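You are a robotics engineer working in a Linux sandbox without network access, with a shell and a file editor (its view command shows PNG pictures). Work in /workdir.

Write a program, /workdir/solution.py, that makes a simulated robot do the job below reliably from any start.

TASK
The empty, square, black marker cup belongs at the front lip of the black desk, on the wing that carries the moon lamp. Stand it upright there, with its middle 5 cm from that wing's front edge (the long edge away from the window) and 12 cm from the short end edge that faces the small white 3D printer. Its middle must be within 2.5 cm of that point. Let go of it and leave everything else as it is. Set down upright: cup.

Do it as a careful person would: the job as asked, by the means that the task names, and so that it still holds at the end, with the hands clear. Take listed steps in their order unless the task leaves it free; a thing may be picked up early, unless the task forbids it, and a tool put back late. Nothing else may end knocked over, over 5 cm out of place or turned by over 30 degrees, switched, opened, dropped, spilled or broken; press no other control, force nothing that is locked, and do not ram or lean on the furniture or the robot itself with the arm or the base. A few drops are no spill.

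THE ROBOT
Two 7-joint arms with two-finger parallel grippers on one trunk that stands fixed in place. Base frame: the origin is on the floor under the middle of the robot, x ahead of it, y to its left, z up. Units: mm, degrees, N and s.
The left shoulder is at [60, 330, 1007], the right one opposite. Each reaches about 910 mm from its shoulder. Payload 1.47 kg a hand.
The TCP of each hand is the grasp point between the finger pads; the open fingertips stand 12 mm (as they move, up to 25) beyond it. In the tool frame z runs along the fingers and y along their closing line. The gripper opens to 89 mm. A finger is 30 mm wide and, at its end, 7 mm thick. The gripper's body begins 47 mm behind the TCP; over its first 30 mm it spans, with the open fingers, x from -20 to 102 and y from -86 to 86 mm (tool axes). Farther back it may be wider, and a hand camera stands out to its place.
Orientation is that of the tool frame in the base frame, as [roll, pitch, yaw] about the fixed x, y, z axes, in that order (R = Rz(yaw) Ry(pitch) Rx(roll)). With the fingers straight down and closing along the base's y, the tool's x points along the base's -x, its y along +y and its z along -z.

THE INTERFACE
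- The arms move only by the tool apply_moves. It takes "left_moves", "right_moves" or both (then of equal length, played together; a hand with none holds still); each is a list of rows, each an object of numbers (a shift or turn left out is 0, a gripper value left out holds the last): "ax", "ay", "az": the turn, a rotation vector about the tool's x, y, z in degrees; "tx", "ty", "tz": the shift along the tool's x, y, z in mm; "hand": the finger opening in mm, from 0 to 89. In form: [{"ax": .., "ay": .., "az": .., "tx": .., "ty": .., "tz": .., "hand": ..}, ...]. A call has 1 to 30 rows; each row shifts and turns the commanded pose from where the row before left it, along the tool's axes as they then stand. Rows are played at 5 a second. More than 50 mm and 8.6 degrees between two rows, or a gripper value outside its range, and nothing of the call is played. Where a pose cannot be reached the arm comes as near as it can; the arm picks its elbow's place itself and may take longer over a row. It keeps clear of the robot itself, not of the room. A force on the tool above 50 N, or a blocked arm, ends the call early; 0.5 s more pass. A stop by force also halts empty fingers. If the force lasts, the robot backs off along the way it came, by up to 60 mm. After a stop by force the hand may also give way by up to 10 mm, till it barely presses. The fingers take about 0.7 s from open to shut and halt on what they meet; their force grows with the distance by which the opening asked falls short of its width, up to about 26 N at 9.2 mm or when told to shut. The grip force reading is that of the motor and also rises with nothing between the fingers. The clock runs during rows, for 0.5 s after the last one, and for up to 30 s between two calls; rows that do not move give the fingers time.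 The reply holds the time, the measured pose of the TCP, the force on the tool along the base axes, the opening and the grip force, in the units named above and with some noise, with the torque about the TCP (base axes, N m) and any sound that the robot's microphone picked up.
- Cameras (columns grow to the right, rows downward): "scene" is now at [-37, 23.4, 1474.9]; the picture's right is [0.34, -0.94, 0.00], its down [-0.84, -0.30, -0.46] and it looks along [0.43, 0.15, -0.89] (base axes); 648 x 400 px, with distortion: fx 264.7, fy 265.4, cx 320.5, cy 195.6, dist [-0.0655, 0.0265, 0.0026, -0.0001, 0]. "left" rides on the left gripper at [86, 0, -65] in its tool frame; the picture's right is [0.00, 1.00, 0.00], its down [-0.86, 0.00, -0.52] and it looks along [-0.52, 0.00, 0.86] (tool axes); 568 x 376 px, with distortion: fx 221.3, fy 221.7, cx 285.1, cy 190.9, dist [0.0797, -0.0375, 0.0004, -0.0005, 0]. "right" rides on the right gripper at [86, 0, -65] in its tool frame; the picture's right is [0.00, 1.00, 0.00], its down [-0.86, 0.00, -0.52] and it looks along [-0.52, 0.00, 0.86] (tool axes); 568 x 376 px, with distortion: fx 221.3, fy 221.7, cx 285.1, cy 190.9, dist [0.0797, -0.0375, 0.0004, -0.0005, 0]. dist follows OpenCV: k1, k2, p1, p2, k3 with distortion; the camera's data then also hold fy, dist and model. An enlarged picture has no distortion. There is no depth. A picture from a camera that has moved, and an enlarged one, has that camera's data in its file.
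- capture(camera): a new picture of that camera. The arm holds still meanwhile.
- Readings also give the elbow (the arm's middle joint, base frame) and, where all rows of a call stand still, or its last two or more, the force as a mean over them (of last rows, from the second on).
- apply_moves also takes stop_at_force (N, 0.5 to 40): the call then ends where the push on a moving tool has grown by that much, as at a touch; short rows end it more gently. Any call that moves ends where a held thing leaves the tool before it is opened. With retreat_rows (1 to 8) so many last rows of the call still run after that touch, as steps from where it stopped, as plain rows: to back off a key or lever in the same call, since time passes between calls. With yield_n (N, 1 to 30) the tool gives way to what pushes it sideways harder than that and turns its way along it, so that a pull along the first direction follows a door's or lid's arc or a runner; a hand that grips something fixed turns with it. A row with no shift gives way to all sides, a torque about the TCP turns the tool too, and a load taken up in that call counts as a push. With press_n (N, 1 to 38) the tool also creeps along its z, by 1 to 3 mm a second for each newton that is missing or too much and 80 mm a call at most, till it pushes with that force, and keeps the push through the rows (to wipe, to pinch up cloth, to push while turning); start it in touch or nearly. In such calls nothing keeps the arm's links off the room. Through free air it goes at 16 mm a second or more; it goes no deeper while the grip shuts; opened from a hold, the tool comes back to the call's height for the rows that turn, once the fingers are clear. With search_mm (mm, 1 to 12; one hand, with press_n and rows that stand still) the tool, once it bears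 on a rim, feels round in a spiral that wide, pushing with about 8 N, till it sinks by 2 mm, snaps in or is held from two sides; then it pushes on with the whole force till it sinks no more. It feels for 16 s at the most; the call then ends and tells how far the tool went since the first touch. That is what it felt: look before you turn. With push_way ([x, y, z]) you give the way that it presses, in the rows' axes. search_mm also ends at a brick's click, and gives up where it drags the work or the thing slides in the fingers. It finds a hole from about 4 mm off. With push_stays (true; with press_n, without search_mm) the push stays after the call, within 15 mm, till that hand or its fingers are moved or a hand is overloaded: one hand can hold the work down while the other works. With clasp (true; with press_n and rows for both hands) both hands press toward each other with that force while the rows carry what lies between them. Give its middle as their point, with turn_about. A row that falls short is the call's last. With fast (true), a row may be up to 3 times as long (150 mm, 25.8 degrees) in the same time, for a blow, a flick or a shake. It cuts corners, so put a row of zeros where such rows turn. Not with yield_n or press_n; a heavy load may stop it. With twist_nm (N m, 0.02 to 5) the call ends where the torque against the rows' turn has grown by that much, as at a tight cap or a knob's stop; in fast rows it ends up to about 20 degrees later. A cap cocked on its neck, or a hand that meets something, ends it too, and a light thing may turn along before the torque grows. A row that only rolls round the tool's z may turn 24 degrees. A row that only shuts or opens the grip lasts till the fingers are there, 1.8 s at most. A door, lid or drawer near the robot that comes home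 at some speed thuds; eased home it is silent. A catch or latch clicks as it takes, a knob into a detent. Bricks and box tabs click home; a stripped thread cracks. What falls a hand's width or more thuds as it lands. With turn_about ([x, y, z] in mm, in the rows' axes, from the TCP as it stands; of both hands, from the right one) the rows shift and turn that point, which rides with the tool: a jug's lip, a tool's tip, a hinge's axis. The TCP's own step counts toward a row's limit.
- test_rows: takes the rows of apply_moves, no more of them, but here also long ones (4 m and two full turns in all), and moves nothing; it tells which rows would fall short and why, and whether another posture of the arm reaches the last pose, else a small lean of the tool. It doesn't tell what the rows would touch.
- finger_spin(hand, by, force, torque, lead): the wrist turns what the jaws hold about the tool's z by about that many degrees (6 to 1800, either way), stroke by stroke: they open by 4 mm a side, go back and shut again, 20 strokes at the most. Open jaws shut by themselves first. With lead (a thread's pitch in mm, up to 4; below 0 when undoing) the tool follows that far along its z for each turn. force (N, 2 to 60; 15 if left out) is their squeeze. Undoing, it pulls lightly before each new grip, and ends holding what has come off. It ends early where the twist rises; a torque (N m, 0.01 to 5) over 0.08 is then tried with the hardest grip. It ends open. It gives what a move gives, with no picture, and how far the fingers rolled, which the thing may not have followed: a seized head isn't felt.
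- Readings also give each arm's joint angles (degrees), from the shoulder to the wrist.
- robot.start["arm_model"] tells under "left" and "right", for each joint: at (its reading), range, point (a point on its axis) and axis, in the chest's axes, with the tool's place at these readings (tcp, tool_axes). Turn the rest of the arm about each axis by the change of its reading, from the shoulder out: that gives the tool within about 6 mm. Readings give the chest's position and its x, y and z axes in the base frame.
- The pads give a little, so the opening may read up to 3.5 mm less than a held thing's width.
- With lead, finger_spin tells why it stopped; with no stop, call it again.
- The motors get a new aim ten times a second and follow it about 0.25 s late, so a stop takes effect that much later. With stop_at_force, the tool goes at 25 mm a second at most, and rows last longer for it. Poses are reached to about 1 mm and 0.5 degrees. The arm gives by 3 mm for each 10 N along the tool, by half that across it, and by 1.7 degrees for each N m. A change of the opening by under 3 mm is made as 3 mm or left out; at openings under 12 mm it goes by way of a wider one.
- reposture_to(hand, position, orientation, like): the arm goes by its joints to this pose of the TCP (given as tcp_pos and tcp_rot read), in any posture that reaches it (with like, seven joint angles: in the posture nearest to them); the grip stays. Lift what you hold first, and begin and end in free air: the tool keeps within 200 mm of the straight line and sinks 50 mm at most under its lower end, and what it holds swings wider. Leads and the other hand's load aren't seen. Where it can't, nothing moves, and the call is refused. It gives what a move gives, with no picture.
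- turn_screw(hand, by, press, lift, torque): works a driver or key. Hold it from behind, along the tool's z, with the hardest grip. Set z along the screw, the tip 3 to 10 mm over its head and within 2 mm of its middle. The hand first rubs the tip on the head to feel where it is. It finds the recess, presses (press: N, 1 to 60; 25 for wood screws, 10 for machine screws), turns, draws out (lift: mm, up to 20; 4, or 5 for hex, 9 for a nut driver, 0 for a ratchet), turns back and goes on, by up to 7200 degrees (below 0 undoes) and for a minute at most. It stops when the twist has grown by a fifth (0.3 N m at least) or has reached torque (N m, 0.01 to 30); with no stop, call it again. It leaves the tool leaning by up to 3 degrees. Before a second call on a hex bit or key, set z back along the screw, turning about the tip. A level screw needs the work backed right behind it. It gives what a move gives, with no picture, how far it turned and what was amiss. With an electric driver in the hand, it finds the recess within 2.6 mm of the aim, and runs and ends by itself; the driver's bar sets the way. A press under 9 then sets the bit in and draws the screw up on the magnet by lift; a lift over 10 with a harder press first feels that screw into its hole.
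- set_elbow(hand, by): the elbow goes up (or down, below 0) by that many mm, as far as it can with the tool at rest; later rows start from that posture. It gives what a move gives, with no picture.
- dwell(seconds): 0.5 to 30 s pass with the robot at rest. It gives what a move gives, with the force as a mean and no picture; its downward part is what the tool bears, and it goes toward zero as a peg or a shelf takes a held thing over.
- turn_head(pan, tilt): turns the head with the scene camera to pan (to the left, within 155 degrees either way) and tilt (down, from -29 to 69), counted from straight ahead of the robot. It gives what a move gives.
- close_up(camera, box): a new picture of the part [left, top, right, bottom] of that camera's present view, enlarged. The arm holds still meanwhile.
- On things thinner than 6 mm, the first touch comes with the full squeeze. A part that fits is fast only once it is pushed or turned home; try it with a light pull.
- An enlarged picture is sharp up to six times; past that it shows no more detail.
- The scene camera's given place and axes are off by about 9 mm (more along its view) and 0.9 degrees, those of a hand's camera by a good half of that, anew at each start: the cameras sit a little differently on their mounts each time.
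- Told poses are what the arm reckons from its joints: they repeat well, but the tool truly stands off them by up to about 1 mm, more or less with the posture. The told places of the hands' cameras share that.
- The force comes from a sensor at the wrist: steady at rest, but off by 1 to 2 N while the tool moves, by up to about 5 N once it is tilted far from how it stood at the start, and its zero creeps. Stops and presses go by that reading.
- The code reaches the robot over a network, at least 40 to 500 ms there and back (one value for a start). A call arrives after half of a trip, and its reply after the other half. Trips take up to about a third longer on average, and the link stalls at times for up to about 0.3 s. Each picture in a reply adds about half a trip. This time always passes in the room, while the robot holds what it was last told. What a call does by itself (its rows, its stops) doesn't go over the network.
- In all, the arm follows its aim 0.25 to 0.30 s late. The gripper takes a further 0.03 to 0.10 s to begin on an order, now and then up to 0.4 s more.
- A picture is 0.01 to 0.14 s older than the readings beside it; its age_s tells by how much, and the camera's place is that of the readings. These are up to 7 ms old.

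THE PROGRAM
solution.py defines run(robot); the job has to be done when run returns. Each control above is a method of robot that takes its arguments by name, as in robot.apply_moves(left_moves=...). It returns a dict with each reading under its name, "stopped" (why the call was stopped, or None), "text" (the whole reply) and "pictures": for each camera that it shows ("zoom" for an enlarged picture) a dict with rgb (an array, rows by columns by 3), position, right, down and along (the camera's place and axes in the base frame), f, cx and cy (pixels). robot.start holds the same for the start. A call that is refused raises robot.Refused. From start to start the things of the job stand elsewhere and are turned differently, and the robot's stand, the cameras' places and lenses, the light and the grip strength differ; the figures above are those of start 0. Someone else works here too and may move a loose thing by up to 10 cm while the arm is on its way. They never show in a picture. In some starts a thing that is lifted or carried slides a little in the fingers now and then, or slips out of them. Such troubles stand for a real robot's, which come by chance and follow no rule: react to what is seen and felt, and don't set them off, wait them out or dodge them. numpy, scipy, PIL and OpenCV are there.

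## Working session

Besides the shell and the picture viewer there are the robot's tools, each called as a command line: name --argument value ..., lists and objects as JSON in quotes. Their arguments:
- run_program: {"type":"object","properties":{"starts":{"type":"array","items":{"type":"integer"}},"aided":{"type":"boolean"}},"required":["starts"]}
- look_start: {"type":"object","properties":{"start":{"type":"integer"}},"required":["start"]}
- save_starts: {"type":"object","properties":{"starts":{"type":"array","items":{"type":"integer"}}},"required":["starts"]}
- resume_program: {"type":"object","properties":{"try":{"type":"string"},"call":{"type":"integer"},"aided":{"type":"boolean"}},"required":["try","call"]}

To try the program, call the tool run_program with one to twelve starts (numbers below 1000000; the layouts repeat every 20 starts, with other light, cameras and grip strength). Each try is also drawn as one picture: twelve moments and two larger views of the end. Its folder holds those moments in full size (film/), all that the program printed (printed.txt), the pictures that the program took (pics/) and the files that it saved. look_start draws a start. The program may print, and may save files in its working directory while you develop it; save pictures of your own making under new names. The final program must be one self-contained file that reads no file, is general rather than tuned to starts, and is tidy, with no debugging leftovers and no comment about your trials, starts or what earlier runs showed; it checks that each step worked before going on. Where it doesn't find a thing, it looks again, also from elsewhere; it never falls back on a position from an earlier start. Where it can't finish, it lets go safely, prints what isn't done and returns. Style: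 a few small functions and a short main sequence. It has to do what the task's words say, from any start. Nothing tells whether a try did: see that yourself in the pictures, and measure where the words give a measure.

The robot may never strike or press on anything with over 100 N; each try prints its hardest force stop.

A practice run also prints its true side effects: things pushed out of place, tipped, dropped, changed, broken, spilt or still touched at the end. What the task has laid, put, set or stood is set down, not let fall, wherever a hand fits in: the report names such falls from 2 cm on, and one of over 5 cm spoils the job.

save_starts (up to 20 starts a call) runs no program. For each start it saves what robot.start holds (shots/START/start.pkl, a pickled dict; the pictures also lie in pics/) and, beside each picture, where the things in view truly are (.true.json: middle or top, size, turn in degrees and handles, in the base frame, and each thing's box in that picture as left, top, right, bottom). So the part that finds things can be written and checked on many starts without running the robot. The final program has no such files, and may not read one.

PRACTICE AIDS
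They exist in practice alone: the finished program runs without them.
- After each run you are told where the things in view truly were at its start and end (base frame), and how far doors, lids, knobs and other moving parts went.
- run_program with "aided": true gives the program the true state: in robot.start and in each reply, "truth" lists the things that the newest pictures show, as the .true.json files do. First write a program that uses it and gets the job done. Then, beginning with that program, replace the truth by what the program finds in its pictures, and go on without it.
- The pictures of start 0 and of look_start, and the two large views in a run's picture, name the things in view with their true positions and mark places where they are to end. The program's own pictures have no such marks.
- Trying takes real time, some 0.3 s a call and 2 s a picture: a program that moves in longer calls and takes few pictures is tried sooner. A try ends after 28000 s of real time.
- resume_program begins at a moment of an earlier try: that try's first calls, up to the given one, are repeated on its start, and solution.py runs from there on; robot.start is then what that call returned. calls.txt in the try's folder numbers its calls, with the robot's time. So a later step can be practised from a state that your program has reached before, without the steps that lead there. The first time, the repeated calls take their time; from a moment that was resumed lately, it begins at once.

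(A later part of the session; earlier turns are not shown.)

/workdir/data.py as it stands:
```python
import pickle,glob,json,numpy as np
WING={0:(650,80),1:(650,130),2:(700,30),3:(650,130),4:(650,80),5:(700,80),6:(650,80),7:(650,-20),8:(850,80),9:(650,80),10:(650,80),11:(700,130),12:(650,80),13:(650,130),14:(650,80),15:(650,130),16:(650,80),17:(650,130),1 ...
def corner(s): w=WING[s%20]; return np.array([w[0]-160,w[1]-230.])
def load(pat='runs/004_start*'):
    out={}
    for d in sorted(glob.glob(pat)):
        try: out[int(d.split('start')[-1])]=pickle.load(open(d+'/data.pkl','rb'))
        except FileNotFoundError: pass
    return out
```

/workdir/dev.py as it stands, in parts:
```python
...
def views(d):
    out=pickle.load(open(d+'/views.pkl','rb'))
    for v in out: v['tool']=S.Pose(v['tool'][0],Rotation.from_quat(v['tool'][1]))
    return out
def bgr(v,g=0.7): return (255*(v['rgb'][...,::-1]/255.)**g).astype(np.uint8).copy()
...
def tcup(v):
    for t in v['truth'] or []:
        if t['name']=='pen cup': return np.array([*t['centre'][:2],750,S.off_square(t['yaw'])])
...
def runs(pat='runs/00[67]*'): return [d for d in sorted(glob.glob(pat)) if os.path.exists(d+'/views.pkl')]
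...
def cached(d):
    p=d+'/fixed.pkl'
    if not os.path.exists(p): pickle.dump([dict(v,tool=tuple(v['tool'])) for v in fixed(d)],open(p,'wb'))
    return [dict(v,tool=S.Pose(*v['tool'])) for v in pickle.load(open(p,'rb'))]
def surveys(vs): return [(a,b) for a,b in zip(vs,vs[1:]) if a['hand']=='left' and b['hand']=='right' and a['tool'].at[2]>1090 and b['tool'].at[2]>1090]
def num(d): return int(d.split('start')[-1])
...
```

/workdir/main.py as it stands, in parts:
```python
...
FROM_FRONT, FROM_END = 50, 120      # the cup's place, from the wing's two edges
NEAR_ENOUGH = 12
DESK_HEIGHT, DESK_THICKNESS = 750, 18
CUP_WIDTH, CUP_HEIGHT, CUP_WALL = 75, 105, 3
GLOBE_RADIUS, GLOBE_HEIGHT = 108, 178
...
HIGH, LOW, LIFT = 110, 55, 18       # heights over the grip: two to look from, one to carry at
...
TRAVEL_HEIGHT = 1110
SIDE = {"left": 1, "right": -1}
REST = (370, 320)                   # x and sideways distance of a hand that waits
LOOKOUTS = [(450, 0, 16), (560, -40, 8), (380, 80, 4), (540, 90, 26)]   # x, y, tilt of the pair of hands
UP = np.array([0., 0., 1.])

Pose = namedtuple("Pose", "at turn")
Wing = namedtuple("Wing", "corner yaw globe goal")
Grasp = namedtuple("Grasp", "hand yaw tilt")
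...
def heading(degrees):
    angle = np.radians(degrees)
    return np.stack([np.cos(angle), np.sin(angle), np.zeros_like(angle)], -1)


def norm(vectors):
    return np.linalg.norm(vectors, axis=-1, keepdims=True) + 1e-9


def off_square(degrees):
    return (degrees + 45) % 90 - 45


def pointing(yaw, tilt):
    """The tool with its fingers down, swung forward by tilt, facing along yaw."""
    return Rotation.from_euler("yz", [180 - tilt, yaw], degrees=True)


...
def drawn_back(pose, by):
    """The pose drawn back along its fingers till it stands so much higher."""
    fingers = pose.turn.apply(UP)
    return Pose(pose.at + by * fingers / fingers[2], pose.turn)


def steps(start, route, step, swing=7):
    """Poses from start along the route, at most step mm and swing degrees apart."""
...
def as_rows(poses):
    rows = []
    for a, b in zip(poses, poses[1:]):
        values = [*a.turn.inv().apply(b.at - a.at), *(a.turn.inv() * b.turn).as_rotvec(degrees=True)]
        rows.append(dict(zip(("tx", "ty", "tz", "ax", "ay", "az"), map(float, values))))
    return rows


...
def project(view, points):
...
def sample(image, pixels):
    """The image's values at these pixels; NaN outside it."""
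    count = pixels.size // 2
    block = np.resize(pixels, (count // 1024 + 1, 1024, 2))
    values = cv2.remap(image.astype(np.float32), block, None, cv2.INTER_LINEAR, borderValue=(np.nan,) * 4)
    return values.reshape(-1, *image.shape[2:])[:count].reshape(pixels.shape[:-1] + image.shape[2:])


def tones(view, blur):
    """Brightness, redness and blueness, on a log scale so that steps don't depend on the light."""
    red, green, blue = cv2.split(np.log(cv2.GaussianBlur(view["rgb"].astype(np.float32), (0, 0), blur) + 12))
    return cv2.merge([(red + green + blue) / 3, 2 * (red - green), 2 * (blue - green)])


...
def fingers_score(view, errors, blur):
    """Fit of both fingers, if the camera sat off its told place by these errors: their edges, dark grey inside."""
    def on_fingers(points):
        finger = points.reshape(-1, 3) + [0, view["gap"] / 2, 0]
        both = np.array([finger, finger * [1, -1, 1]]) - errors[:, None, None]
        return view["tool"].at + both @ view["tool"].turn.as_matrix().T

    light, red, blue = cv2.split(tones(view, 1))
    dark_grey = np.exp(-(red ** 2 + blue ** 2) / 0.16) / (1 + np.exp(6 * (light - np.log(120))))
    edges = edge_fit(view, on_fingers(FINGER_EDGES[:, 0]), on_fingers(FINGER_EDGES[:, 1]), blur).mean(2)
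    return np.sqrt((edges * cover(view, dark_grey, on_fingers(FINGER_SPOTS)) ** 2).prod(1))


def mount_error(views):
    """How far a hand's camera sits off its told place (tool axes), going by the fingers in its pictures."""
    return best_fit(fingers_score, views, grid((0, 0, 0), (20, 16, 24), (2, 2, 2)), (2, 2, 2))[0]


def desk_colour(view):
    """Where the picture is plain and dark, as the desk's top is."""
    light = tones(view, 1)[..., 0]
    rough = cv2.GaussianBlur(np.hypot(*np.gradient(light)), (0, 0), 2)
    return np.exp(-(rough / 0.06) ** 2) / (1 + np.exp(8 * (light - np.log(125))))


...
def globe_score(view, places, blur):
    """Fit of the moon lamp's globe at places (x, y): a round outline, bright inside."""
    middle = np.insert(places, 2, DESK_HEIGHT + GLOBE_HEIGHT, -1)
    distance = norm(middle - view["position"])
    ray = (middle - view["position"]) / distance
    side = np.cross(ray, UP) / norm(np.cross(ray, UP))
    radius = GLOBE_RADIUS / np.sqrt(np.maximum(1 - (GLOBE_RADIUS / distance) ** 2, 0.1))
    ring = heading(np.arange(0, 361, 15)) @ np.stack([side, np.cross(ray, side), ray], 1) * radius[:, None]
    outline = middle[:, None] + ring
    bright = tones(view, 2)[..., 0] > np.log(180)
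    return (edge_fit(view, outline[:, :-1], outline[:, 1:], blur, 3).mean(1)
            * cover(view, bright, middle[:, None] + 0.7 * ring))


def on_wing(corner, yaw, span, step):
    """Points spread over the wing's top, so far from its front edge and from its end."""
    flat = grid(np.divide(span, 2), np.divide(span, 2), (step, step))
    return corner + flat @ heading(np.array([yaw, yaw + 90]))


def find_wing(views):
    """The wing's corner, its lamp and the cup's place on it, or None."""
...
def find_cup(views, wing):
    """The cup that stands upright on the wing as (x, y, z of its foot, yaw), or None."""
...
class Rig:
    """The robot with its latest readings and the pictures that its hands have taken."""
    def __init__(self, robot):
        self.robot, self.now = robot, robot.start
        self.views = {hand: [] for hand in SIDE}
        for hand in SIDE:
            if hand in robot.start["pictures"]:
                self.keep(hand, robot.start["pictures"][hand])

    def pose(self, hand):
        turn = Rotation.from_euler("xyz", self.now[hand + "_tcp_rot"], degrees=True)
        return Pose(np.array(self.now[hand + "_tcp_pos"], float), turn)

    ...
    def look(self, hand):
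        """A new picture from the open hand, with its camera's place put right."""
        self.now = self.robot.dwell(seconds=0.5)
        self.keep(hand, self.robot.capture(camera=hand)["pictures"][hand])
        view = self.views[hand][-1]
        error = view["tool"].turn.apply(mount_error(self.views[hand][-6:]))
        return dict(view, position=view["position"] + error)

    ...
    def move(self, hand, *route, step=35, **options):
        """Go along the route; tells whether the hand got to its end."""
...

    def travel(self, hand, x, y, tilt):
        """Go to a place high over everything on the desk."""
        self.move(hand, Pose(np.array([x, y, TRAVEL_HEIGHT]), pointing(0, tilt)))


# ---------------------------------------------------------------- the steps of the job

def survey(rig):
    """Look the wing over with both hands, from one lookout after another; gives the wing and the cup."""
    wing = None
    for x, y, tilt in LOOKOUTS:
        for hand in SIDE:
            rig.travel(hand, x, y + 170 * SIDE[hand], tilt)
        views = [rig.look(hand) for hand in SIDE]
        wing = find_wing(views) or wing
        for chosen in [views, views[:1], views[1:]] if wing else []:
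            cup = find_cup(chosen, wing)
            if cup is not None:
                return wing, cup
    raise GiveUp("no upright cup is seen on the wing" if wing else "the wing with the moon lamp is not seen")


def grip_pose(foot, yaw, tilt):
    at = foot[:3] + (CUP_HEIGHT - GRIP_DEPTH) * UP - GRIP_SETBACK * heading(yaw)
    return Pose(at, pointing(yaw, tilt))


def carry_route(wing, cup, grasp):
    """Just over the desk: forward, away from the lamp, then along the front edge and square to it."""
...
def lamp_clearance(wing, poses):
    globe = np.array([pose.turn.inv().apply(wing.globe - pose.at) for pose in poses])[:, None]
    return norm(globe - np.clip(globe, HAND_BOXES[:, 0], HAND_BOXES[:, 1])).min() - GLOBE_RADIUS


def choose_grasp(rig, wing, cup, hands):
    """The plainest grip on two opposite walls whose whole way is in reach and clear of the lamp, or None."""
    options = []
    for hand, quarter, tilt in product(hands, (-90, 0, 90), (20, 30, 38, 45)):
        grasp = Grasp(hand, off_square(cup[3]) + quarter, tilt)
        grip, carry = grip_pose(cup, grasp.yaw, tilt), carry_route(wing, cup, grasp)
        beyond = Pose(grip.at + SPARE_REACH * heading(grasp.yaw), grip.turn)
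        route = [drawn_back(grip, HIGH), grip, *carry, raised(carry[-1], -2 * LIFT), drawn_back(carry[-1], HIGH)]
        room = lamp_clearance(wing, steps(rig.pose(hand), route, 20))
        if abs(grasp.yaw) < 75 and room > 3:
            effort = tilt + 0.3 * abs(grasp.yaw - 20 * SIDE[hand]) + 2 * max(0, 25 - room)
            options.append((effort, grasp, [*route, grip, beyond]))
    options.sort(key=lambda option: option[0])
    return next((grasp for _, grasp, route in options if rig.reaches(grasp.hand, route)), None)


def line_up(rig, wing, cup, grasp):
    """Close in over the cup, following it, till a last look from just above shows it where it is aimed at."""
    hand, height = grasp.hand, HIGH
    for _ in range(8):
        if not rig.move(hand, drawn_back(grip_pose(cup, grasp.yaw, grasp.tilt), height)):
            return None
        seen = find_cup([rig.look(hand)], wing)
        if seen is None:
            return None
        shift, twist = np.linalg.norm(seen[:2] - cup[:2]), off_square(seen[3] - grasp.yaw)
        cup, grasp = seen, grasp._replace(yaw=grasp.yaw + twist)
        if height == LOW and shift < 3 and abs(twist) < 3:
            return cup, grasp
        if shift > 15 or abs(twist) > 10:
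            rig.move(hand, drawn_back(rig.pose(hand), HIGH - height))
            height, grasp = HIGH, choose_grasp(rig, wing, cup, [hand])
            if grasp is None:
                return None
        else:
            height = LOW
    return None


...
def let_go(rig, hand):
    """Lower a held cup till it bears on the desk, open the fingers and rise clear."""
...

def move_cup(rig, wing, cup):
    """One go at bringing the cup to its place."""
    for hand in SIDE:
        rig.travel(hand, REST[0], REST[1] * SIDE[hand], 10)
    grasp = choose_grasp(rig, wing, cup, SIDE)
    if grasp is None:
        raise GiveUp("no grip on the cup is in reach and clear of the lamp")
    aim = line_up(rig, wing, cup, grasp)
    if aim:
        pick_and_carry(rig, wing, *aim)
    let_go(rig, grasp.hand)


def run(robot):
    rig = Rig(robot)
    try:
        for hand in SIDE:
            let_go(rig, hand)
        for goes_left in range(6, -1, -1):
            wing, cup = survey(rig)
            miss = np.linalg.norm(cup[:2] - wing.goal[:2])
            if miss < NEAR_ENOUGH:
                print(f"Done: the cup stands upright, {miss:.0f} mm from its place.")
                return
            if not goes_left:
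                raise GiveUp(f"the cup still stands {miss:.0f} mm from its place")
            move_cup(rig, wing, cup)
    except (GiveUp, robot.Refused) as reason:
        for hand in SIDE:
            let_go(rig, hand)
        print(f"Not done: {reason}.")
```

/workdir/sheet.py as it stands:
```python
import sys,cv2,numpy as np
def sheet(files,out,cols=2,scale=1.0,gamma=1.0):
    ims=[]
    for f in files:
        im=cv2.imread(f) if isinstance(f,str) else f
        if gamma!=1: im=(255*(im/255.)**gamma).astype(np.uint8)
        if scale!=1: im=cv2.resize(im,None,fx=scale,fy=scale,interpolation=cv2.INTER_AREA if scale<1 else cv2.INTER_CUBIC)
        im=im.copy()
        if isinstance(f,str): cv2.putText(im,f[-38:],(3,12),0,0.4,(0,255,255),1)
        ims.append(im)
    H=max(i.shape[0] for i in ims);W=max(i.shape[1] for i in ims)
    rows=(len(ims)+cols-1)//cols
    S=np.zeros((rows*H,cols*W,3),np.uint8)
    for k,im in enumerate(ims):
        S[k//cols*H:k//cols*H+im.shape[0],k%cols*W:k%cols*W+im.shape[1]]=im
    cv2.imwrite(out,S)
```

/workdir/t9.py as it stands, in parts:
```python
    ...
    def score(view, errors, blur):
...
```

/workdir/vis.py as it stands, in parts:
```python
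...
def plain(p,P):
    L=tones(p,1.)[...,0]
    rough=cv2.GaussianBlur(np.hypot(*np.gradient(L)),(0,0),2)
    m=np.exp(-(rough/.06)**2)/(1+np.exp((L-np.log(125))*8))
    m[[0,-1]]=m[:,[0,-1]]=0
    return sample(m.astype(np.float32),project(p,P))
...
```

```bash
cd /workdir && cat > show.sh <<'E'
#!/bin/bash
for r in "$@"; do echo == $r; grep -v "fit \|dwell" runs/$r/log.txt | sed 's/ elbow=[^]]*]//; s/rot=[^]]*]//; s/stop=None//; s/the force on the tool changed.*got/FORCE/; s/np.float64//' | grep -v ", 11[01][0-9]\.[0-9]\]\|, 109[0-9]\.[0-9]\]" | cut -c1-${W:-150}; done
E
chmod +x show.sh; ./show.sh 008_start68 | head -12;  ./show.sh 008_start44 008_start57 008_start42 | grep -v "test \|grasp\|TEXT"| grep "==\|gap=7\|cup"; grep -h TEXT runs/008*/log.txt | sort | uniq -c | cut -c1-300
```

```text
== 008_start68
       TEXT left joints allow a turn about the tool's z of: [60.0, -330.0]
       TEXT right joints allow a turn about the tool's z of: [330.0, -80.0]
       TEXT left joints allow a turn about the tool's z of: [70.0, -330.0]
       TEXT right joints allow a turn about the tool's z of: [330.0, -70.0]
       cup [797.5  47.8 750.    5.7] truth [([803.0, 49.0, 802.0], 96.0, 0)]
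       TEXT left joints allow a turn about the tool's z of: [80.0, -360.0]
       TEXT right joints allow a turn about the tool's z of: [360.0, -80.0]
       test left hand would fall short: row 11 (row 11: the arm is stretched; short by 13.0 mm and 0.0 degrees; no clear posture reaches the last pose
       test right hand would fall short: row 4, 5, 10, 11 (row 4: the arm is stretched; short by 117.0 mm and 0.0 degrees; no clear posture reaches th
       test every row is in reach
       grasp Grasp(hand='left', yaw=(5.728232499999997), tilt=30)
== 008_start44
       cup [632.7  -4.  750.    6.7] truth [([639.0, 0.0, 802.0], 7.0, 0)]
       cup [637.8  -0.5 750.    8.2] truth [([639.0, 0.0, 802.0], 7.0, 0)]
       cup [636.9  -0.9 750.    6.6] truth [([639.0, 0.0, 802.0], 7.0, 0)]
  30.7 move left n=3 pos=[631.2, -1.6, 830.8]  gap=75.2 gf=27.9 F=[-0.2, -0.1, 0.1]  
  32.0 move left n=2 pos=[630.4, -1.5, 849.1]  gap=75.2 gf=27.9 F=[0.1, -0.2, -2.0]  
  35.7 move left n=7 pos=[554.4, -0.9, 848.5]  gap=75.2 gf=27.6 F=[-0.1, -0.1, -1.9]  
  38.0 move left n=4 pos=[528.7, -33.1, 848.5]  gap=75.2 gf=27.2 F=[0.0, -0.1, -2.3]  
  40.1 move left n=10 pos=[529.7, -33.0, 830.8]  gap=75.2 gf=28.0 F=[0.0, -0.2, -1.9] stop=stopped in row 7 (left hand): FORCE 
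       cup [533.5 -35.4 750.    1.3] truth [([538.0, -33.0, 802.0], 0.0, 0)]
== 008_start57
       cup [651.7  60.9 750.  -10.3] truth [([653.0, 63.0, 802.0], 171.0, 0)]
       cup [650.7  62.5 750.  -11. ] truth [([653.0, 63.0, 802.0], 171.0, 0)]
       cup [652.2  63.  750.   -9.9] truth [([653.0, 63.0, 802.0], 171.0, 0)]
  35.6 move right n=3 pos=[646.6, 64.7, 830.4]  gap=75.7 gf=27.7 F=[-0.6, -1.0, -0.1]  
  37.1 move right n=2 pos=[646.1, 63.6, 849.1]  gap=75.7 gf=27.6 F=[-0.7, -0.1, -2.3]  
  39.4 move right n=8 pos=[621.5, 63.9, 850.3]  gap=75.7 gf=27.9 F=[0.0, -0.1, -0.3] stop=stopped in row 3 (right hand): FORCE 
  40.7 move right n=10 pos=[621.5, 64.2, 850.3]  gap=75.1 gf=27.5 F=[-0.2, -0.5, 0.1] stop=stopped in row 2 (right hand): FORCE 
       cup [627.6  60.4 750.   -9.2] truth [([629.0, 63.0, 802.0], 171.0, 0)]
       cup [627.2  62.1 750.  -10.1] truth [([629.0, 63.0, 802.0], 171.0, 0)]
       cup [627.7  62.7 750.  -10. ] truth [([629.0, 63.0, 802.0], 171.0, 0)]
  79.0 move right n=3 pos=[621.7, 63.6, 831.7]  gap=75.1 gf=27.8 F=[-0.8, -0.1, 0.0]  
  80.5 move right n=2 pos=[622.1, 64.0, 848.5]  gap=75.1 gf=27.7 F=[-0.4, 0.3, -2.1]  
  83.9 move right n=6 pos=[558.1, 63.2, 849.2]  gap=75.1 gf=27.3 F=[0.1, 0.2, -2.0]  
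  86.8 move right n=5 pos=[532.9, 17.7, 849.8]  gap=75.1 gf=27.8 F=[0.0, 0.1, -2.2]  
  89.0 move right n=10 pos=[534.0, 18.2, 831.8]  gap=75.1 gf=27.5 F=[-0.4, 0.4, 0.1] stop=stopped in row 7 (right hand): FORCE 
       cup [539.9  16.5 750.    0. ] truth [([541.0, 18.0, 802.0], -180.0, 0)]
== 008_start42
       cup [652.2 -50.8 750.  -23. ] truth [([655.0, -51.0, 802.0], -23.0, 0)]
       cup [653.2 -50.9 750.  -24.3] truth [([655.0, -51.0, 802.0], -23.0, 0)]
       cup [653.  -50.4 750.  -23.8] truth [([655.0, -51.0, 802.0], -23.0, 0)]
  29.8 move right n=3 pos=[646.8, -47.8, 831.2]  gap=75.6 gf=28.2 F=[-0.3, -0.1, 0.2]  
  31.1 move right n=2 pos=[648.4, -47.7, 848.5]  gap=75.6 gf=27.5 F=[0.0, 0.1, -2.0]  
  33.4 move right n=4 pos=[607.9, -48.7, 849.5]  gap=75.6 gf=27.7 F=[0.3, 0.3, -1.9]  
  35.8 move right n=4 pos=[582.4, -77.0, 849.2]  gap=75.2 gf=26.9 F=[0.2, 0.1, -1.8]  
  37.9 move right n=10 pos=[582.6, -76.8, 831.1]  gap=75.2 gf=27.4 F=[0.0, 0.3, -1.6] stop=stopped in row 8 (right hand): FORCE 
       cup [588.2 -75.7 750.   -0.6] truth [([591.0, -77.0, 802.0], 1.0, 0)]
      1        TEXT left hand out of reach, approached as far as the arm can: row 5 (row 5: the arm would meet the other arm; short by 21.0 mm and 1.0 degrees) | left joints allow a turn about the tool's z of: [70.0, 0.0]
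      1        TEXT left joints allow a turn about the tool's z of: [20.0, -320.0]
      1        TEXT left joints allow a turn about the tool's z of: [20.0, -330.0]
      4        TEXT left joints allow a turn about the tool's z of: [30.0, -360.0]
      3        TEXT left joints allow a turn about the tool's z of: [50.0, -290.0]
      1        TEXT left joints allow a turn about the tool's z of: [50.0, -340.0]
      1        TEXT left joints allow a turn about the tool's z of: [50.0, -350.0]
      7        TEXT left joints allow a turn about the tool's z of: [60.0, -290.0]
      1        TEXT left joints allow a turn about the tool's z of: [60.0, -330.0]
      1        TEXT left joints allow a turn about the tool's z of: [60.0, -340.0]
      8        TEXT left joints allow a turn about the tool's z of: [60.0, -350.0]
      1        TEXT left joints allow a turn about the tool's z of: [70.0, -310.0]
      1        TEXT left joints allow a turn about the tool's z of: [70.0, -330.0]
      2        TEXT left joints allow a turn about the tool's z of: [70.0, -360.0]
      5        TEXT left joints allow a turn about the tool's z of: [80.0, -360.0]
      1        TEXT right joints allow a turn about the tool's z of: [330.0, -40.0]
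      2        TEXT right joints allow a turn about the tool's z of: [330.0, -50.0]
     12        TEXT right joints allow a turn about the tool's z of: [330.0, -60.0]
     11        TEXT right joints allow a turn about the tool's z of: [330.0, -70.0]
      2        TEXT right joints allow a turn about the tool's z of: [330.0, -80.0]
      2        TEXT right joints allow a turn about the tool's z of: [340.0, -50.0]
      2        TEXT right joints allow a turn about the tool's z of: [340.0, -70.0]
      1        TEXT right joints allow a turn about the tool's z of: [350.0, -40.0]
      1        TEXT right joints allow a turn about the tool's z of: [350.0, -50.0]
      2        TEXT right joints allow a turn about the tool's z of: [350.0, -60.0]
      1        TEXT right joints allow a turn about the tool's z of: [360.0, -30.0]
      1        TEXT right joints allow a turn about the tool's z of: [360.0, -50.0]
      2        TEXT right joints allow a turn about the tool's z of: [360.0, -60.0]
      2        TEXT right joints allow a turn about the tool's z of: [360.0, -70.0]
      5        TEXT right joints allow a turn about the tool's z of: [360.0, -80.0]
```

```bash
cd /workdir && sed -n 9,17p runs/007_start68/calls.txt && cat main.py > solution.py && cat >> solution.py <<'E'

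def run(robot):
    rig = Rig.__new__(Rig); rig.robot=robot; rig.now=robot.dwell(seconds=0.5)
    print(rig.now['left_tcp_pos'], rig.now['left_joint angles'])
    g=grip_pose(np.array([803.9,48.8,750]),5.9,20)
    rows=as_rows(steps(rig.pose('left'),[drawn_back(g,55)],35))
    print(robot.test_rows(left_moves=rows)['text'][:400])
    rig.move('left',drawn_back(g,55))
    print(rig.now['left_tcp_pos'], rig.now['left_joint angles'])
    print([l[:300] for l in rig.now['text'].split('\n') if 'short' in l])
    print([j['range'] for j in robot.start.get('arm_model',{}).get('left',{}).get('joints',[])] if isinstance(robot.start.get('arm_model',{}).get('left'),dict) else '')
E
```

```text
9 15.2 s apply_moves
10 17.2 s apply_moves
11 17.7 s test_rows
12 22.5 s apply_moves
13 24.0 s dwell
14 24.4 s capture
15 26.9 s apply_moves
16 29.9 s apply_moves
17 32.6 s apply_moves
```

resume_program --try "007_start68" --call 14

```text
start 68: the program ran to its end; ended at 28 s after 3 calls; force stops 0; side effects: none; picture: runs/009_start68/film.png
truly, at the start (base frame, mm): pen cup middle [803.0, 49.0, 802.0], turned 96.0 degrees; desk right wing top [850.0, 80.0, 750.0], turned 0.0 degrees
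truly, at the end (base frame, mm): pen cup middle [792.0, -31.0, 802.0], turned 96.0 degrees; desk right wing top [850.0, 80.0, 750.0], turned 0.0 degrees; moon lamp power button middle [988.0, -62.0, 806.0], slid to -0.0 (shut 0.0, open 2.0); moon lamp middle [1035.0, -35.0, 893.0], turned -60.0 degrees; wooden block middle [1120.0, 105.0, 792.0], turned 0.0 degrees; blue file middle [965.0, -40.0, 535.0], turned 0.0 degrees
truly, parts that move: moon lamp power button slides from 0 (shut) to 2 (open) mm: -0 at the start, -0 to -0 on the way, -0 at the end
[745.0, 51.8, 940.2] [175.3, -60.0, -116.6, 58.8, -66.8, 73.5, -127.1]
left hand would fall short: row 2 (row 2: joint 1 at its end (1 is at the shoulder); short by 28.0 mm and 0.0 degrees; another posture of the arm reaches the last pose)
[762.6, 49.0, 909.9] [175.0, -77.0, -91.4, 53.2, -95.1, 84.5, -126.0]
['left hand out of reach, approached as far as the arm can: row 2 (row 2: joint 1 at its end (1 is at the shoulder); short by 28.0 mm and 0.0 degrees)']
[]
```

```bash
cd /workdir && cat > t14.py <<'E'
from dev import *
from main import *
import json,re
L={};Cp={}
for s in range(20):
    for f in glob.glob(f'shots/{s}/pics/*.true.json'):
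        for t in json.load(open(f))['things']:
            if t['name']=='moon lamp': L[s]=t['centre'][:2]
            if t['name']=='pen cup': Cp[s]=(*t['centre'][:2],t['yaw'])
for d in runs('runs/00[678]*'):
    for v in views(d)[:2]:
        for t in v['truth'] or []:
            if t['name']=='moon lamp': L[num(d)%20]=t['centre'][:2]
            if t['name']=='pen cup': Cp.setdefault(num(d)%20,(*t['centre'][:2],t['yaw']))
rng=np.random.default_rng(0)
def best(w,cup,lim):
    out=[]
    for q,tilt in product((-90,0,90),(20,30,38,45)):
        g=Grasp('left',off_square(cup[3])+q,tilt)
        if abs(g.yaw)>lim: continue
        grip,carry=grip_pose(cup,g.yaw,tilt),carry_route(w,cup,g)
        out.append((lamp_clearance(w,steps(drawn_back(grip,HIGH),[grip,*carry],20)),g.yaw,tilt))
    return max(out)
for s in range(20):
    if s not in L or s not in Cp: print(s,'?'); continue
    c=np.append(corner(s),750); w=Wing(c,0.,np.array([*L[s],928.]),c+[50,120,0]); r=[]
    for _ in range(40):
        p=np.array([*Cp[s][:2],750])+rng.uniform(60,100)*heading(rng.uniform(0,360))
        d=np.linalg.norm(p[:2]-L[s])
        if p[0]<c[0]+38 or p[1]<c[1]+38 or d<135: continue
        cup=np.append(p,Cp[s][2]); r.append((d,best(w,cup,75)[0],best(w,cup,110)[0]))
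    r=np.array(r); print(s,'cup',Cp[s],'lamp',L[s],'d0',int(np.linalg.norm(np.array(Cp[s][:2])-L[s])),'dmin',int(r[:,0].min()),'room75',int(r[:,1].min()),(r[:,1]<3).mean().round(2),'room110',int(r[:,2].min()),(r[:,2]<3).mean().round(2))
E
python3 t14.py
```

```text
0 cup (534.0, 73.0, -96.0) lamp [745.0, -35.0] d0 237 dmin 144 room75 21 0.0 room110 21 0.0
1 ?
2 cup (655.0, -51.0, -23.0) lamp [872.0, -85.0] d0 219 dmin 135 room75 21 0.0 room110 21 0.0
3 cup (536.0, 108.0, -67.0) lamp [866.0, 15.0] d0 342 dmin 256 room75 111 0.0 room110 111 0.0
4 cup (639.0, 0.0, 7.0) lamp [846.0, -35.0] d0 209 dmin 135 room75 15 0.0 room110 15 0.0
5 ?
6 cup (582.0, 89.0, 87.0) lamp [807.0, -35.0] d0 256 dmin 169 room75 50 0.0 room110 50 0.0
7 cup (690.0, 122.0, 8.0) lamp [935.0, -26.0] d0 286 dmin 196 room75 63 0.0 room110 63 0.0
8 ?
9 cup (525.0, 94.0, 98.0) lamp [817.0, -35.0] d0 319 dmin 225 room75 87 0.0 room110 87 0.0
10 cup (559.0, 115.0, 106.0) lamp [821.0, -35.0] d0 301 dmin 217 room75 70 0.0 room110 70 0.0
11 cup (568.0, 152.0, 90.0) lamp [858.0, 15.0] d0 320 dmin 224 room75 94 0.0 room110 94 0.0
12 ?
13 cup (623.0, 177.0, -16.0) lamp [843.0, 15.0] d0 273 dmin 174 room75 54 0.0 room110 54 0.0
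14 cup (576.0, 62.0, -106.0) lamp [814.0, -35.0] d0 257 dmin 169 room75 57 0.0 room110 57 0.0
15 cup (618.0, 169.0, 176.0) lamp [863.0, 15.0] d0 289 dmin 209 room75 80 0.0 room110 80 0.0
16 cup (590.0, 110.0, 0.0) lamp [796.0, -35.0] d0 251 dmin 168 room75 27 0.0 room110 27 0.0
17 ?
18 cup (646.0, 92.0, -97.0) lamp [872.0, -35.0] d0 259 dmin 162 room75 44 0.0 room110 44 0.0
19 cup (617.0, 60.0, 0.0) lamp [822.0, -85.0] d0 251 dmin 154 room75 17 0.0 room110 24 0.0
```

```bash
cd /workdir && python3 - <<'E'
s=open('main.py').read()
a=s.index('    def travel('); b=s.index('# ---------------------------------------------------------------- the steps')
s=s[:a]+'''    def station(self, x, y, tilt, apart):
        """Both hands go side by side, high over everything on the desk; the lower one first."""
        for hand in sorted(SIDE, key=lambda hand: self.pose(hand).at[2]):
            self.move(hand, Pose(np.array([x, y + SIDE[hand] * apart / 2, TRAVEL_HEIGHT]), pointing(0, tilt)))


'''+s[b:]
s=s.replace('''    for x, y, tilt in LOOKOUTS:
        for hand in SIDE:
            rig.travel(hand, x, y + 170 * SIDE[hand], tilt)
''','''    for lookout in LOOKOUTS:
        rig.station(*lookout, apart=340)
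''')
s=s.replace('''    for hand in SIDE:
        rig.travel(hand, REST[0], REST[1] * SIDE[hand], 10)
    grasp = choose_grasp(rig, wing, cup, SIDE)
''','''    rig.station(*REST, apart=640)
    grasp = choose_grasp(rig, wing, cup, SIDE, tried)
''')
s=s.replace('''REST = (370, 320)                   # x and sideways distance of a hand that waits
LOOKOUTS = [(450, 0, 16), (560, -40, 8), (380, 80, 4), (540, 90, 26)]   # x, y, tilt of the pair of hands
''','''REST = (370, 0, 10)                 # x, y and tilt of the pair of hands
LOOKOUTS = [(450, 0, 16), (560, -40, 8), (380, 80, 4), (540, 90, 26)]
''')
s=s.replace('def move_cup(rig, wing, cup):','def move_cup(rig, wing, cup, tried):')
s=s.replace('    aim = line_up(rig, wing, cup, grasp)\n','    aim = line_up(rig, wing, cup, grasp, tried)\n    tried.append((grasp.hand, grasp.tilt))\n')
s=s.replace('def line_up(rig, wing, cup, grasp):','def line_up(rig, wing, cup, grasp, tried):')
s=s.replace('choose_grasp(rig, wing, cup, [hand])','choose_grasp(rig, wing, cup, [hand], tried)')
s=s.replace('''def choose_grasp(rig, wing, cup, hands):
    """The plainest grip on two opposite walls whose whole way is in reach and clear of the lamp, or None."""''',
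'''def choose_grasp(rig, wing, cup, hands, tried):
    """The plainest grip on two opposite walls whose whole way is in reach and clear of the lamp, or None.

    A hand and tilt that have been tried in vain count as less plain.
    """''')
s=s.replace("options.append((effort, grasp,","options.append((effort + 12 * tried.count((hand, tilt)), grasp,")
s=s.replace("    rig = Rig(robot)\n","    rig, tried = Rig(robot), []\n")
s=s.replace("move_cup(rig, wing, cup)\n","move_cup(rig, wing, cup, tried)\n")
s=s.replace('''        for goes_left in range(6, -1, -1):
''','''        while True:
''').replace("            if not goes_left:","            if len(tried) == GOES:")
s=s.replace("NEAR_ENOUGH = 12\n","NEAR_ENOUGH = 12\nGOES = 8\n")
open('main.py','w').write(s)
E
cat > t15.py <<'E'
from dev import *
from multiprocessing import Pool
import sys
def job(d):
    out=[]
    for vs in surveys(cached(d))[-1:]:
        w=S.find_wing(vs); T=tcup(vs[1]); G=corner(num(d))+[50,120]
        c=S.find_cup(vs,w); per=[S.find_cup([v],w) for v in vs]
        p=np.mean([x for x in per if x is not None],0)
        out.append([num(d),*((c[:2]-w.goal[:2])-(T[:2]-G)),*((p[:2]-w.goal[:2])-(T[:2]-G)),*(c[:2]-T[:2]),*(p[:2]-T[:2])])
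    return out
if __name__=='__main__':
    with Pool(2) as p: A=np.array(sum(p.map(job,runs(*sys.argv[1:])),[]))
    for n,k in (('joint miss err',1),('perview miss err',3),('joint cup',5),('perview cup',7)):
        print(n,A[:,k:k+2].mean(0),A[:,k:k+2].std(0),np.sort(np.linalg.norm(A[:,k:k+2],axis=1))[-4:])
E
time OMP_NUM_THREADS=1 python3 t15.py 'runs/00[678]*'
```

```text
joint miss err [-0.4  0.6] [1.4 1.5] [3.2 3.7 4.2 5.2]
perview miss err [-0.2  0.5] [1.  1.3] [2.5 2.8 3.3 3.5]
joint cup [-1.6 -0.9] [2.2 1.5] [5.  5.1 5.1 6.1]
perview cup [-1.4 -1. ] [1.7 1.8] [4.  4.4 4.9 5.5]
real	0m59.331s
user	1m23.552s
sys	0m10.924s
```

```bash
cd /workdir && cat > t16.py <<'E'
from dev import *
from multiprocessing import Pool
import sys
P={'none':(1,(1,1,1),0,0),'dark':(0.6,(1,1,1),0,0),'bright':(1.45,(1,1,1),0,0),'warm':(1,(1.12,1,.88),0,0),'cold':(1,(.88,1,1.12),0,0),'green':(1,(.93,1.06,.93),0,0),'blur':(1,(1,1,1),1.2,0),'grain':(1,(1,1,1),0,7)}
def pert(v,p):
    g,c,b,n=p; im=v['rgb'].astype(np.float32)*g*np.array(c)
    if b: im=cv2.GaussianBlur(im,(0,0),b)
    im=im+np.random.default_rng(1).normal(0,n,im.shape)
    return dict(v,rgb=np.clip(im,0,255).astype(np.uint8))
def job(a):
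    d,k=a; V=cached(d); vs=[pert(v,P[k]) for v in surveys(V)[0]]; rec={}
    bf=S.best_fit
    def spy(score,*a,**kw):
        r=bf(score,*a,**kw); rec.setdefault(score.__name__,[]).append(r[1]); return r
    S.best_fit=spy
    w=S.find_wing(vs); G=corner(num(d))+[50,120]; eg=np.linalg.norm(w.goal[:2]-G) if w else 99
    w=w or S.Wing(np.append(corner(num(d)),750),0.,None,None)
    c=S.find_cup(vs,w); ec=np.linalg.norm(c[:2]-tcup(vs[1])[:2]) if c is not None else 99
    lo=[v for v in V if v['tool'].at[2]<920][-1:] or V[2:3]; h=pert(lo[0],P[k]); c=S.find_cup([h],w); eh=np.linalg.norm(c[:2]-tcup(h)[:2]) if c is not None else 99
    m=S.mount_error([pert(dict(v,position=v['told']),P[k]) for v in V if v['hand']==h['hand']][:3]); em=np.linalg.norm(m-h['tool'].turn.inv().apply(h['position']-h['told']))
    S.best_fit=bf; cs=rec.get('cup_score',[0])
    return [eg,ec,eh,em,rec['corner_score'][0],rec['globe_score'][0],cs[0],cs[-1]]
if __name__=='__main__':
    D=runs(*sys.argv[1:]); np.set_printoptions(precision=2)
    lv=np.array([[np.nanmedian(S.sample(v['rgb'],S.project(v,S.on_wing(np.append(corner(num(d)),750),0,(400,400),10))),0) for v in surveys(cached(d))[0]] for d in D]).reshape(-1,3)
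    print('desk level',lv.min(0),lv.max(0),'r/g',(lv[:,0]/lv[:,1]).min(),(lv[:,0]/lv[:,1]).max(),'b/g',(lv[:,2]/lv[:,1]).min(),(lv[:,2]/lv[:,1]).max())
    with Pool(2) as p:
        for k in P:
            A=np.array(p.map(job,[(d,k) for d in D]))
            print(f'{k:7s} bad goal/cup/hover/mount',(A[:,:4]>[10,12,5,4]).sum(0),'max',A[:,:4].max(0),'min fits corner globe cup hover',A[:,4:].min(0),flush=True)
E
time OMP_NUM_THREADS=1 python3 t16.py 'runs/00[67]*'
```

```text
desk level [47.38 46.32 45.87] [78.63 80.98 80.53] r/g 0.93296415 1.0485295 b/g 0.9423625 1.083629
none    bad goal/cup/hover/mount [0 0 1 0] max [5.76 7.44 5.68 2.89] min fits corner globe cup hover [0.33 0.31 0.56 0.6 ]
dark    bad goal/cup/hover/mount [20  0  0  0] max [99.    9.46  4.36  3.51] min fits corner globe cup hover [0.29 0.   0.54 0.58]
bright  bad goal/cup/hover/mount [1 0 0 0] max [99.    7.51  4.44  2.77] min fits corner globe cup hover [0.16 0.21 0.57 0.61]
warm    bad goal/cup/hover/mount [0 0 1 8] max [ 5.76  9.76  5.68 37.1 ] min fits corner globe cup hover [0.33 0.32 0.54 0.6 ]
cold    bad goal/cup/hover/mount [0 0 0 0] max [5.56 7.35 4.37 2.77] min fits corner globe cup hover [0.33 0.31 0.56 0.6 ]
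green   bad goal/cup/hover/mount [0 0 0 0] max [5.76 7.16 4.38 2.98] min fits corner globe cup hover [0.33 0.32 0.57 0.6 ]
blur    bad goal/cup/hover/mount [0 0 1 0] max [5.04 7.32 6.4  2.84] min fits corner globe cup hover [0.34 0.31 0.55 0.59]
grain   bad goal/cup/hover/mount [0 2 1 1] max [ 6.13 99.    6.18  5.09] min fits corner globe cup hover [0.31 0.32 0.42 0.48]
real	4m53.233s
user	8m8.735s
sys	0m34.764s
```

```bash
cd /workdir && python3 - <<'E'
from dev import *
np.set_printoptions(precision=2)
A=[];B=[];N=[]
for d in runs('runs/00[678]*'):
    V=cached(d)
    for v in surveys(V)[0]:
        T=S.tones(v,1); L=T[...,0]; desk=np.nanmedian(S.sample(L,S.project(v,S.on_wing(np.append(corner(num(d)),750),0,(400,400),10))))
        A.append([desk,L.mean(),*np.percentile(L,[50,60,70,80,90]),np.median(T[...,1]),np.median(T[...,2])])
        g=v['rgb'].astype(np.float32).mean(2); N.append(1.48*np.median(np.abs(g-cv2.blur(g,(3,3)))[g<90]))
    for v in V[:4]:
        T=S.tones(v,1); f=S.FINGER_SPOTS+[0,v['gap']/2,0]; P=v['tool'].at+v['tool'].turn.apply(np.vstack([f,f*[1,-1,1]]))
        s=np.nanmedian(S.sample(T,S.project(v,P)),0); B.append([s[0],s[0]-T[...,0].mean(),s[1],s[2],s[1]-np.median(T[...,1]),s[2]-np.median(T[...,2])])
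A=np.array(A);B=np.array(B)
print('desk,mean,p50,60,70,80,90,red,blue');print(A.min(0),A.max(0),sep='\n');R=A[:,1:7]-A[:,:1];print('rel desk',R.min(0),R.max(0),sep='\n')
print('log125,log180',np.log(125),np.log(180));print('finger L, L-mean, r,b, r-med,b-med',B.min(0),B.max(0),B.mean(0),sep='\n');print('noise',np.sort(N))
E
```

```text
desk,mean,p50,60,70,80,90,red,blue
[ 4.06  4.31  4.26  4.42  4.65  4.98  5.18 -0.05 -0.13]
[4.52 4.6  4.68 4.95 5.12 5.28 5.51 0.1  0.04]
rel desk
[0.08 0.06 0.21 0.47 0.72 0.9 ]
[0.29 0.28 0.56 0.84 1.03 1.26]
log125,log180 4.8283137373023015 5.19295685089021
finger L, L-mean, r,b, r-med,b-med
[ 3.73 -0.75 -0.01 -0.24  0.03 -0.23]
[ 4.24 -0.12  0.18 -0.01  0.15 -0.01]
[ 4.03 -0.42  0.09 -0.13  0.09 -0.12]
noise [0.77 0.82 0.82 0.88 0.93 0.93 0.93 0.93 0.99 1.04 1.1  1.1  1.21 1.21 1.21 1.21 1.21 1.21 1.26 1.26 1.26 1.26 1.26 1.43 1.43 1.48 1.48 1.59 1.59 1.64 1.64
 1.64 1.81 1.81 1.86 1.97 1.97 1.97 2.03 2.03 2.08 2.08 2.19 2.25 2.25 2.25 2.3  2.3 ]
```

```bash
cd /workdir && python3 - <<'E'
s=open('main.py').read()
s=s.replace('''    """Brightness, redness and blueness, on a log scale so that steps don't depend on the light."""''','''    """Brightness, redness and blueness: on a log scale and about the picture's median, to suit any light."""''')
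s=s.replace('''    return cv2.merge([(red + green + blue) / 3, 2 * (red - green), 2 * (blue - green)])
''','''    image = cv2.merge([(red + green + blue) / 3, 2 * (red - green), 2 * (blue - green)])
    return image - np.median(image[::6, ::6], (0, 1))
''')
s=s.replace("np.exp(-(red ** 2 + blue ** 2) / 0.16) / (1 + np.exp(6 * (light - np.log(120))))","np.exp(-((red - 0.08) ** 2 + (blue + 0.1) ** 2) / 0.16) / (1 + np.exp(6 * (light - 0.4)))")
s=s.replace("(light - np.log(125))","(light - 0.4)")
s=s.replace("[..., 0] > np.log(180)","[..., 0] > 0.6")
open('main.py','w').write(s)
E
grep -n "np.log" main.py; sed -i "s/'blur':(1,(1,1,1),1.2,0),//; s/'green':(1,(.93,1.06,.93),0,0),//; s/0,7)}/0,5)}/" t16.py; time OMP_NUM_THREADS=1 python3 t16.py 'runs/00[67]*'
```

```text
118:    red, green, blue = cv2.split(np.log(cv2.GaussianBlur(view["rgb"].astype(np.float32), (0, 0), blur) + 12))
desk level [47.38 46.32 45.87] [78.63 80.98 80.53] r/g 0.93296415 1.0485295 b/g 0.9423625 1.083629
none    bad goal/cup/hover/mount [0 0 1 0] max [5.59 7.54 5.75 2.62] min fits corner globe cup hover [0.33 0.32 0.56 0.6 ]
dark    bad goal/cup/hover/mount [0 0 0 0] max [5.59 9.59 4.4  2.81] min fits corner globe cup hover [0.33 0.32 0.54 0.58]
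bright  bad goal/cup/hover/mount [1 0 1 0] max [99.    7.32  5.85  2.7 ] min fits corner globe cup hover [0.33 0.12 0.57 0.61]
warm    bad goal/cup/hover/mount [0 0 1 0] max [5.59 9.62 5.6  2.62] min fits corner globe cup hover [0.33 0.33 0.54 0.6 ]
cold    bad goal/cup/hover/mount [0 0 0 0] max [8.91 7.42 4.45 2.89] min fits corner globe cup hover [0.33 0.32 0.56 0.6 ]
grain   bad goal/cup/hover/mount [0 0 0 0] max [6.13 7.32 4.65 2.72] min fits corner globe cup hover [0.32 0.33 0.47 0.51]
real	3m42.654s
user	6m20.443s
sys	0m26.143s
```

```bash
cd /workdir && sed -i 's/\[\.\.\., 0\] > 0.6/[..., 0] > 0.45/' main.py && cat main.py > solution.py && cat >> solution.py <<'E'

def run(robot):
    rig = Rig(robot)
    for hand in SIDE: let_go(rig, hand)
    for lookout in LOOKOUTS:
        rig.station(*lookout, apart=340)
        views = [rig.look(hand) for hand in SIDE]
        wing = find_wing(views); cup = find_cup(views, wing) if wing else None
        print([rig.pose(h).at.round().tolist() for h in SIDE], wing and wing.goal[:2].round(), wing and wing.globe[:2].round(), None if cup is None else cup.round())
    rig.station(*REST, apart=640)
E
cat main.py tail.py > dev_solution.py
```

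```text
(no output)
```

run_program --starts '[40,47,48,41]' --aided true

```text
start 40: the program ran to its end; ended at 45 s after 28 calls; force stops 0; side effects: none; picture: runs/010_start40/film.png
truly, at the start (base frame, mm): pen cup middle [534.0, 73.0, 802.0], turned -96.0 degrees; desk right wing top [650.0, 80.0, 750.0], turned 0.0 degrees; moon lamp middle [745.0, -35.0, 893.0], turned -60.0 degrees; moon lamp power button middle [698.0, -62.0, 806.0], slid to -0.0 (shut 0.0, open 2.0)
truly, at the end (base frame, mm): pen cup middle [534.0, 73.0, 802.0], turned -96.0 degrees; desk right wing top [650.0, 80.0, 750.0], turned 0.0 degrees
truly, parts that move: moon lamp power button slides from 0 (shut) to 2 (open) mm: -0 at the start, -0 to -0 on the way, -0 at the end; small printer print head slides from -135 (shut) to 5 (open) mm: 0 at the start, 0 to 0 on the way, 0 at the end; small printer arm slides from -112 (shut) to 80 (open) mm: -0.3 at the start, -0.3 to -0.3 on the way, -0.3 at the end
[[450.0, 170.0, 1110.0], [450.0, -169.0, 1110.0]] [539. -32.] [741. -35.] [533.  75. 750.  -8.]
[[560.0, 130.0, 1109.0], [560.0, -211.0, 1109.0]] [537. -30.] [742. -34.] [534.  73. 750.  -6.]
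[[380.0, 250.0, 1110.0], [380.0, -90.0, 1110.0]] [540. -30.] [737. -33.] [533.  73. 750.  -7.]
[[541.0, 259.0, 1110.0], [540.0, -80.0, 1110.0]] None None None

start 47: the program ran to its end; ended at 56 s after 28 calls; force stops 0; side effects: none; picture: runs/010_start47/film.png
truly, at the start (base frame, mm): pen cup middle [690.0, 122.0, 802.0], turned 8.0 degrees; desk right wing top [650.0, -20.0, 750.0], turned 0.0 degrees
truly, at the end (base frame, mm): pen cup middle [690.0, 122.0, 802.0], turned 8.0 degrees; desk right wing top [650.0, -20.0, 750.0], turned 0.0 degrees
[[450.0, 170.0, 1110.0], [450.0, -170.0, 1110.0]] [ 539. -132.] [1038.  -21.] [689. 116. 750.   7.]
[[560.0, 130.0, 1109.0], [560.0, -210.0, 1109.0]] [ 540. -132.] [931. -29.] [690. 115. 750.   9.]
[[380.0, 250.0, 1110.0], [380.0, -90.0, 1111.0]] [ 540. -133.] [921. -33.] [687. 115. 750.   9.]
[[540.0, 261.0, 1109.0], [540.0, -80.0, 1110.0]] None None None

start 48: the program ran to its end; ended at 44 s after 28 calls; force stops 0; side effects: none; picture: runs/010_start48/film.png
truly, at the start (base frame, mm): pen cup middle [803.0, 49.0, 802.0], turned 96.0 degrees; desk right wing top [850.0, 80.0, 750.0], turned 0.0 degrees
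truly, at the end (base frame, mm): pen cup middle [803.0, 49.0, 802.0], turned 96.0 degrees; desk right wing top [850.0, 80.0, 750.0], turned 0.0 degrees
[[450.0, 170.0, 1110.0], [450.0, -170.0, 1111.0]] [736. -35.] [1020.  -40.] [800.  45. 750.   7.]
[[560.0, 130.0, 1110.0], [560.0, -209.0, 1109.0]] [737. -34.] [1025.  -33.] [799.  45. 750.   7.]
[[380.0, 251.0, 1111.0], [380.0, -90.0, 1109.0]] [727. -30.] [1018.  -38.] [799.  49. 750.   5.]
[[540.0, 260.0, 1110.0], [540.0, -80.0, 1110.0]] [738. -30.] [1023.  -40.] [801.  48. 750.   7.]

start 41: the program ran to its end; ended at 54 s after 28 calls; force stops 0; side effects: none; picture: runs/010_start41/film.png
truly, at the start (base frame, mm): pen cup middle [585.0, 155.0, 802.0], turned -74.0 degrees; desk right wing top [650.0, 130.0, 750.0], turned 0.0 degrees
truly, at the end (base frame, mm): pen cup middle [585.0, 155.0, 802.0], turned -74.0 degrees; desk right wing top [650.0, 130.0, 750.0], turned 0.0 degrees
truly, parts that move: small printer print head slides from -135 (shut) to 5 (open) mm: 0 at the start, 0 to 0 on the way, 0 at the end; small printer arm slides from -112 (shut) to 80 (open) mm: -0.3 at the start, -0.3 to -0.3 on the way, -0.3 at the end
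[[450.0, 170.0, 1110.0], [449.0, -169.0, 1110.0]] [541.  20.] [896.  18.] [584. 157. 750.  15.]
[[560.0, 130.0, 1111.0], [561.0, -210.0, 1110.0]] [541.  20.] [897.  17.] [585. 158. 750.  16.]
[[380.0, 249.0, 1109.0], [381.0, -90.0, 1110.0]] [540.  23.] [886.  16.] [585. 156. 750.  16.]
[[540.0, 260.0, 1109.0], [539.0, -80.0, 1110.0]] [654.  23.] [895.  18.] None
```

```bash
cd /workdir && ls runs/010_start47/pics/*.png | head -8 | tr '\n' ' '; cat >> dev.py <<'E'
import json
def picview(p):
    j=json.load(open(p[:-4]+'.json')); v={k:(np.array(x) if isinstance(x,list) else x) for k,x in j.items()}
    v['rgb']=cv2.imread(p)[...,::-1].copy(); return v
def ring(im,v,xy,c):
    m=np.array([*xy,928.]); d=np.linalg.norm(m-v['position']); r=(m-v['position'])/d; s=np.cross(r,S.UP); s/=np.linalg.norm(s)
    P=m+S.heading(np.arange(0,361,10))@np.stack([s,np.cross(r,s),r])*108/np.sqrt(1-(108/d)**2)
    cv2.polylines(im,[S.project(v,P).round().astype(np.int32)],False,c,1)
E
python3 - <<'E'
from dev import *
f=[x for x in sorted(glob.glob('runs/010_start47/pics/*.png')) if '000_' not in x][:2]
vs=[picview(x) for x in f]; ims=[]
for v in vs:
    im=bgr(v,1); ring(im,v,(935,-26),(0,200,0)); ring(im,v,(1038,-21),(0,0,255)); ims.append(im)
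    print([[round(float(S.globe_score(v,np.array([p],float),b)[0]),2) for b in (2.5,0.8)] for p in ((935,-26),(925,-30),(1038,-21))], np.median(np.log(v['rgb'].mean(2)+12)))
sheet(ims,'pics/t.png',2,1.15)
E
```

```text
runs/010_start47/pics/000_left.png runs/010_start47/pics/000_right.png runs/010_start47/pics/000_scene.png runs/010_start47/pics/007_left.png runs/010_start47/pics/009_right.png runs/010_start47/pics/014_left.png runs/010_start47/pics/017_right.png runs/010_start47/pics/022_left.png [[0.36, 0.21], [0.35, 0.25], [0.47, 0.32]] 4.4620693423474185
[[0.41, 0.27], [0.44, 0.29], [0.33, 0.23]] 4.31303376318693
```

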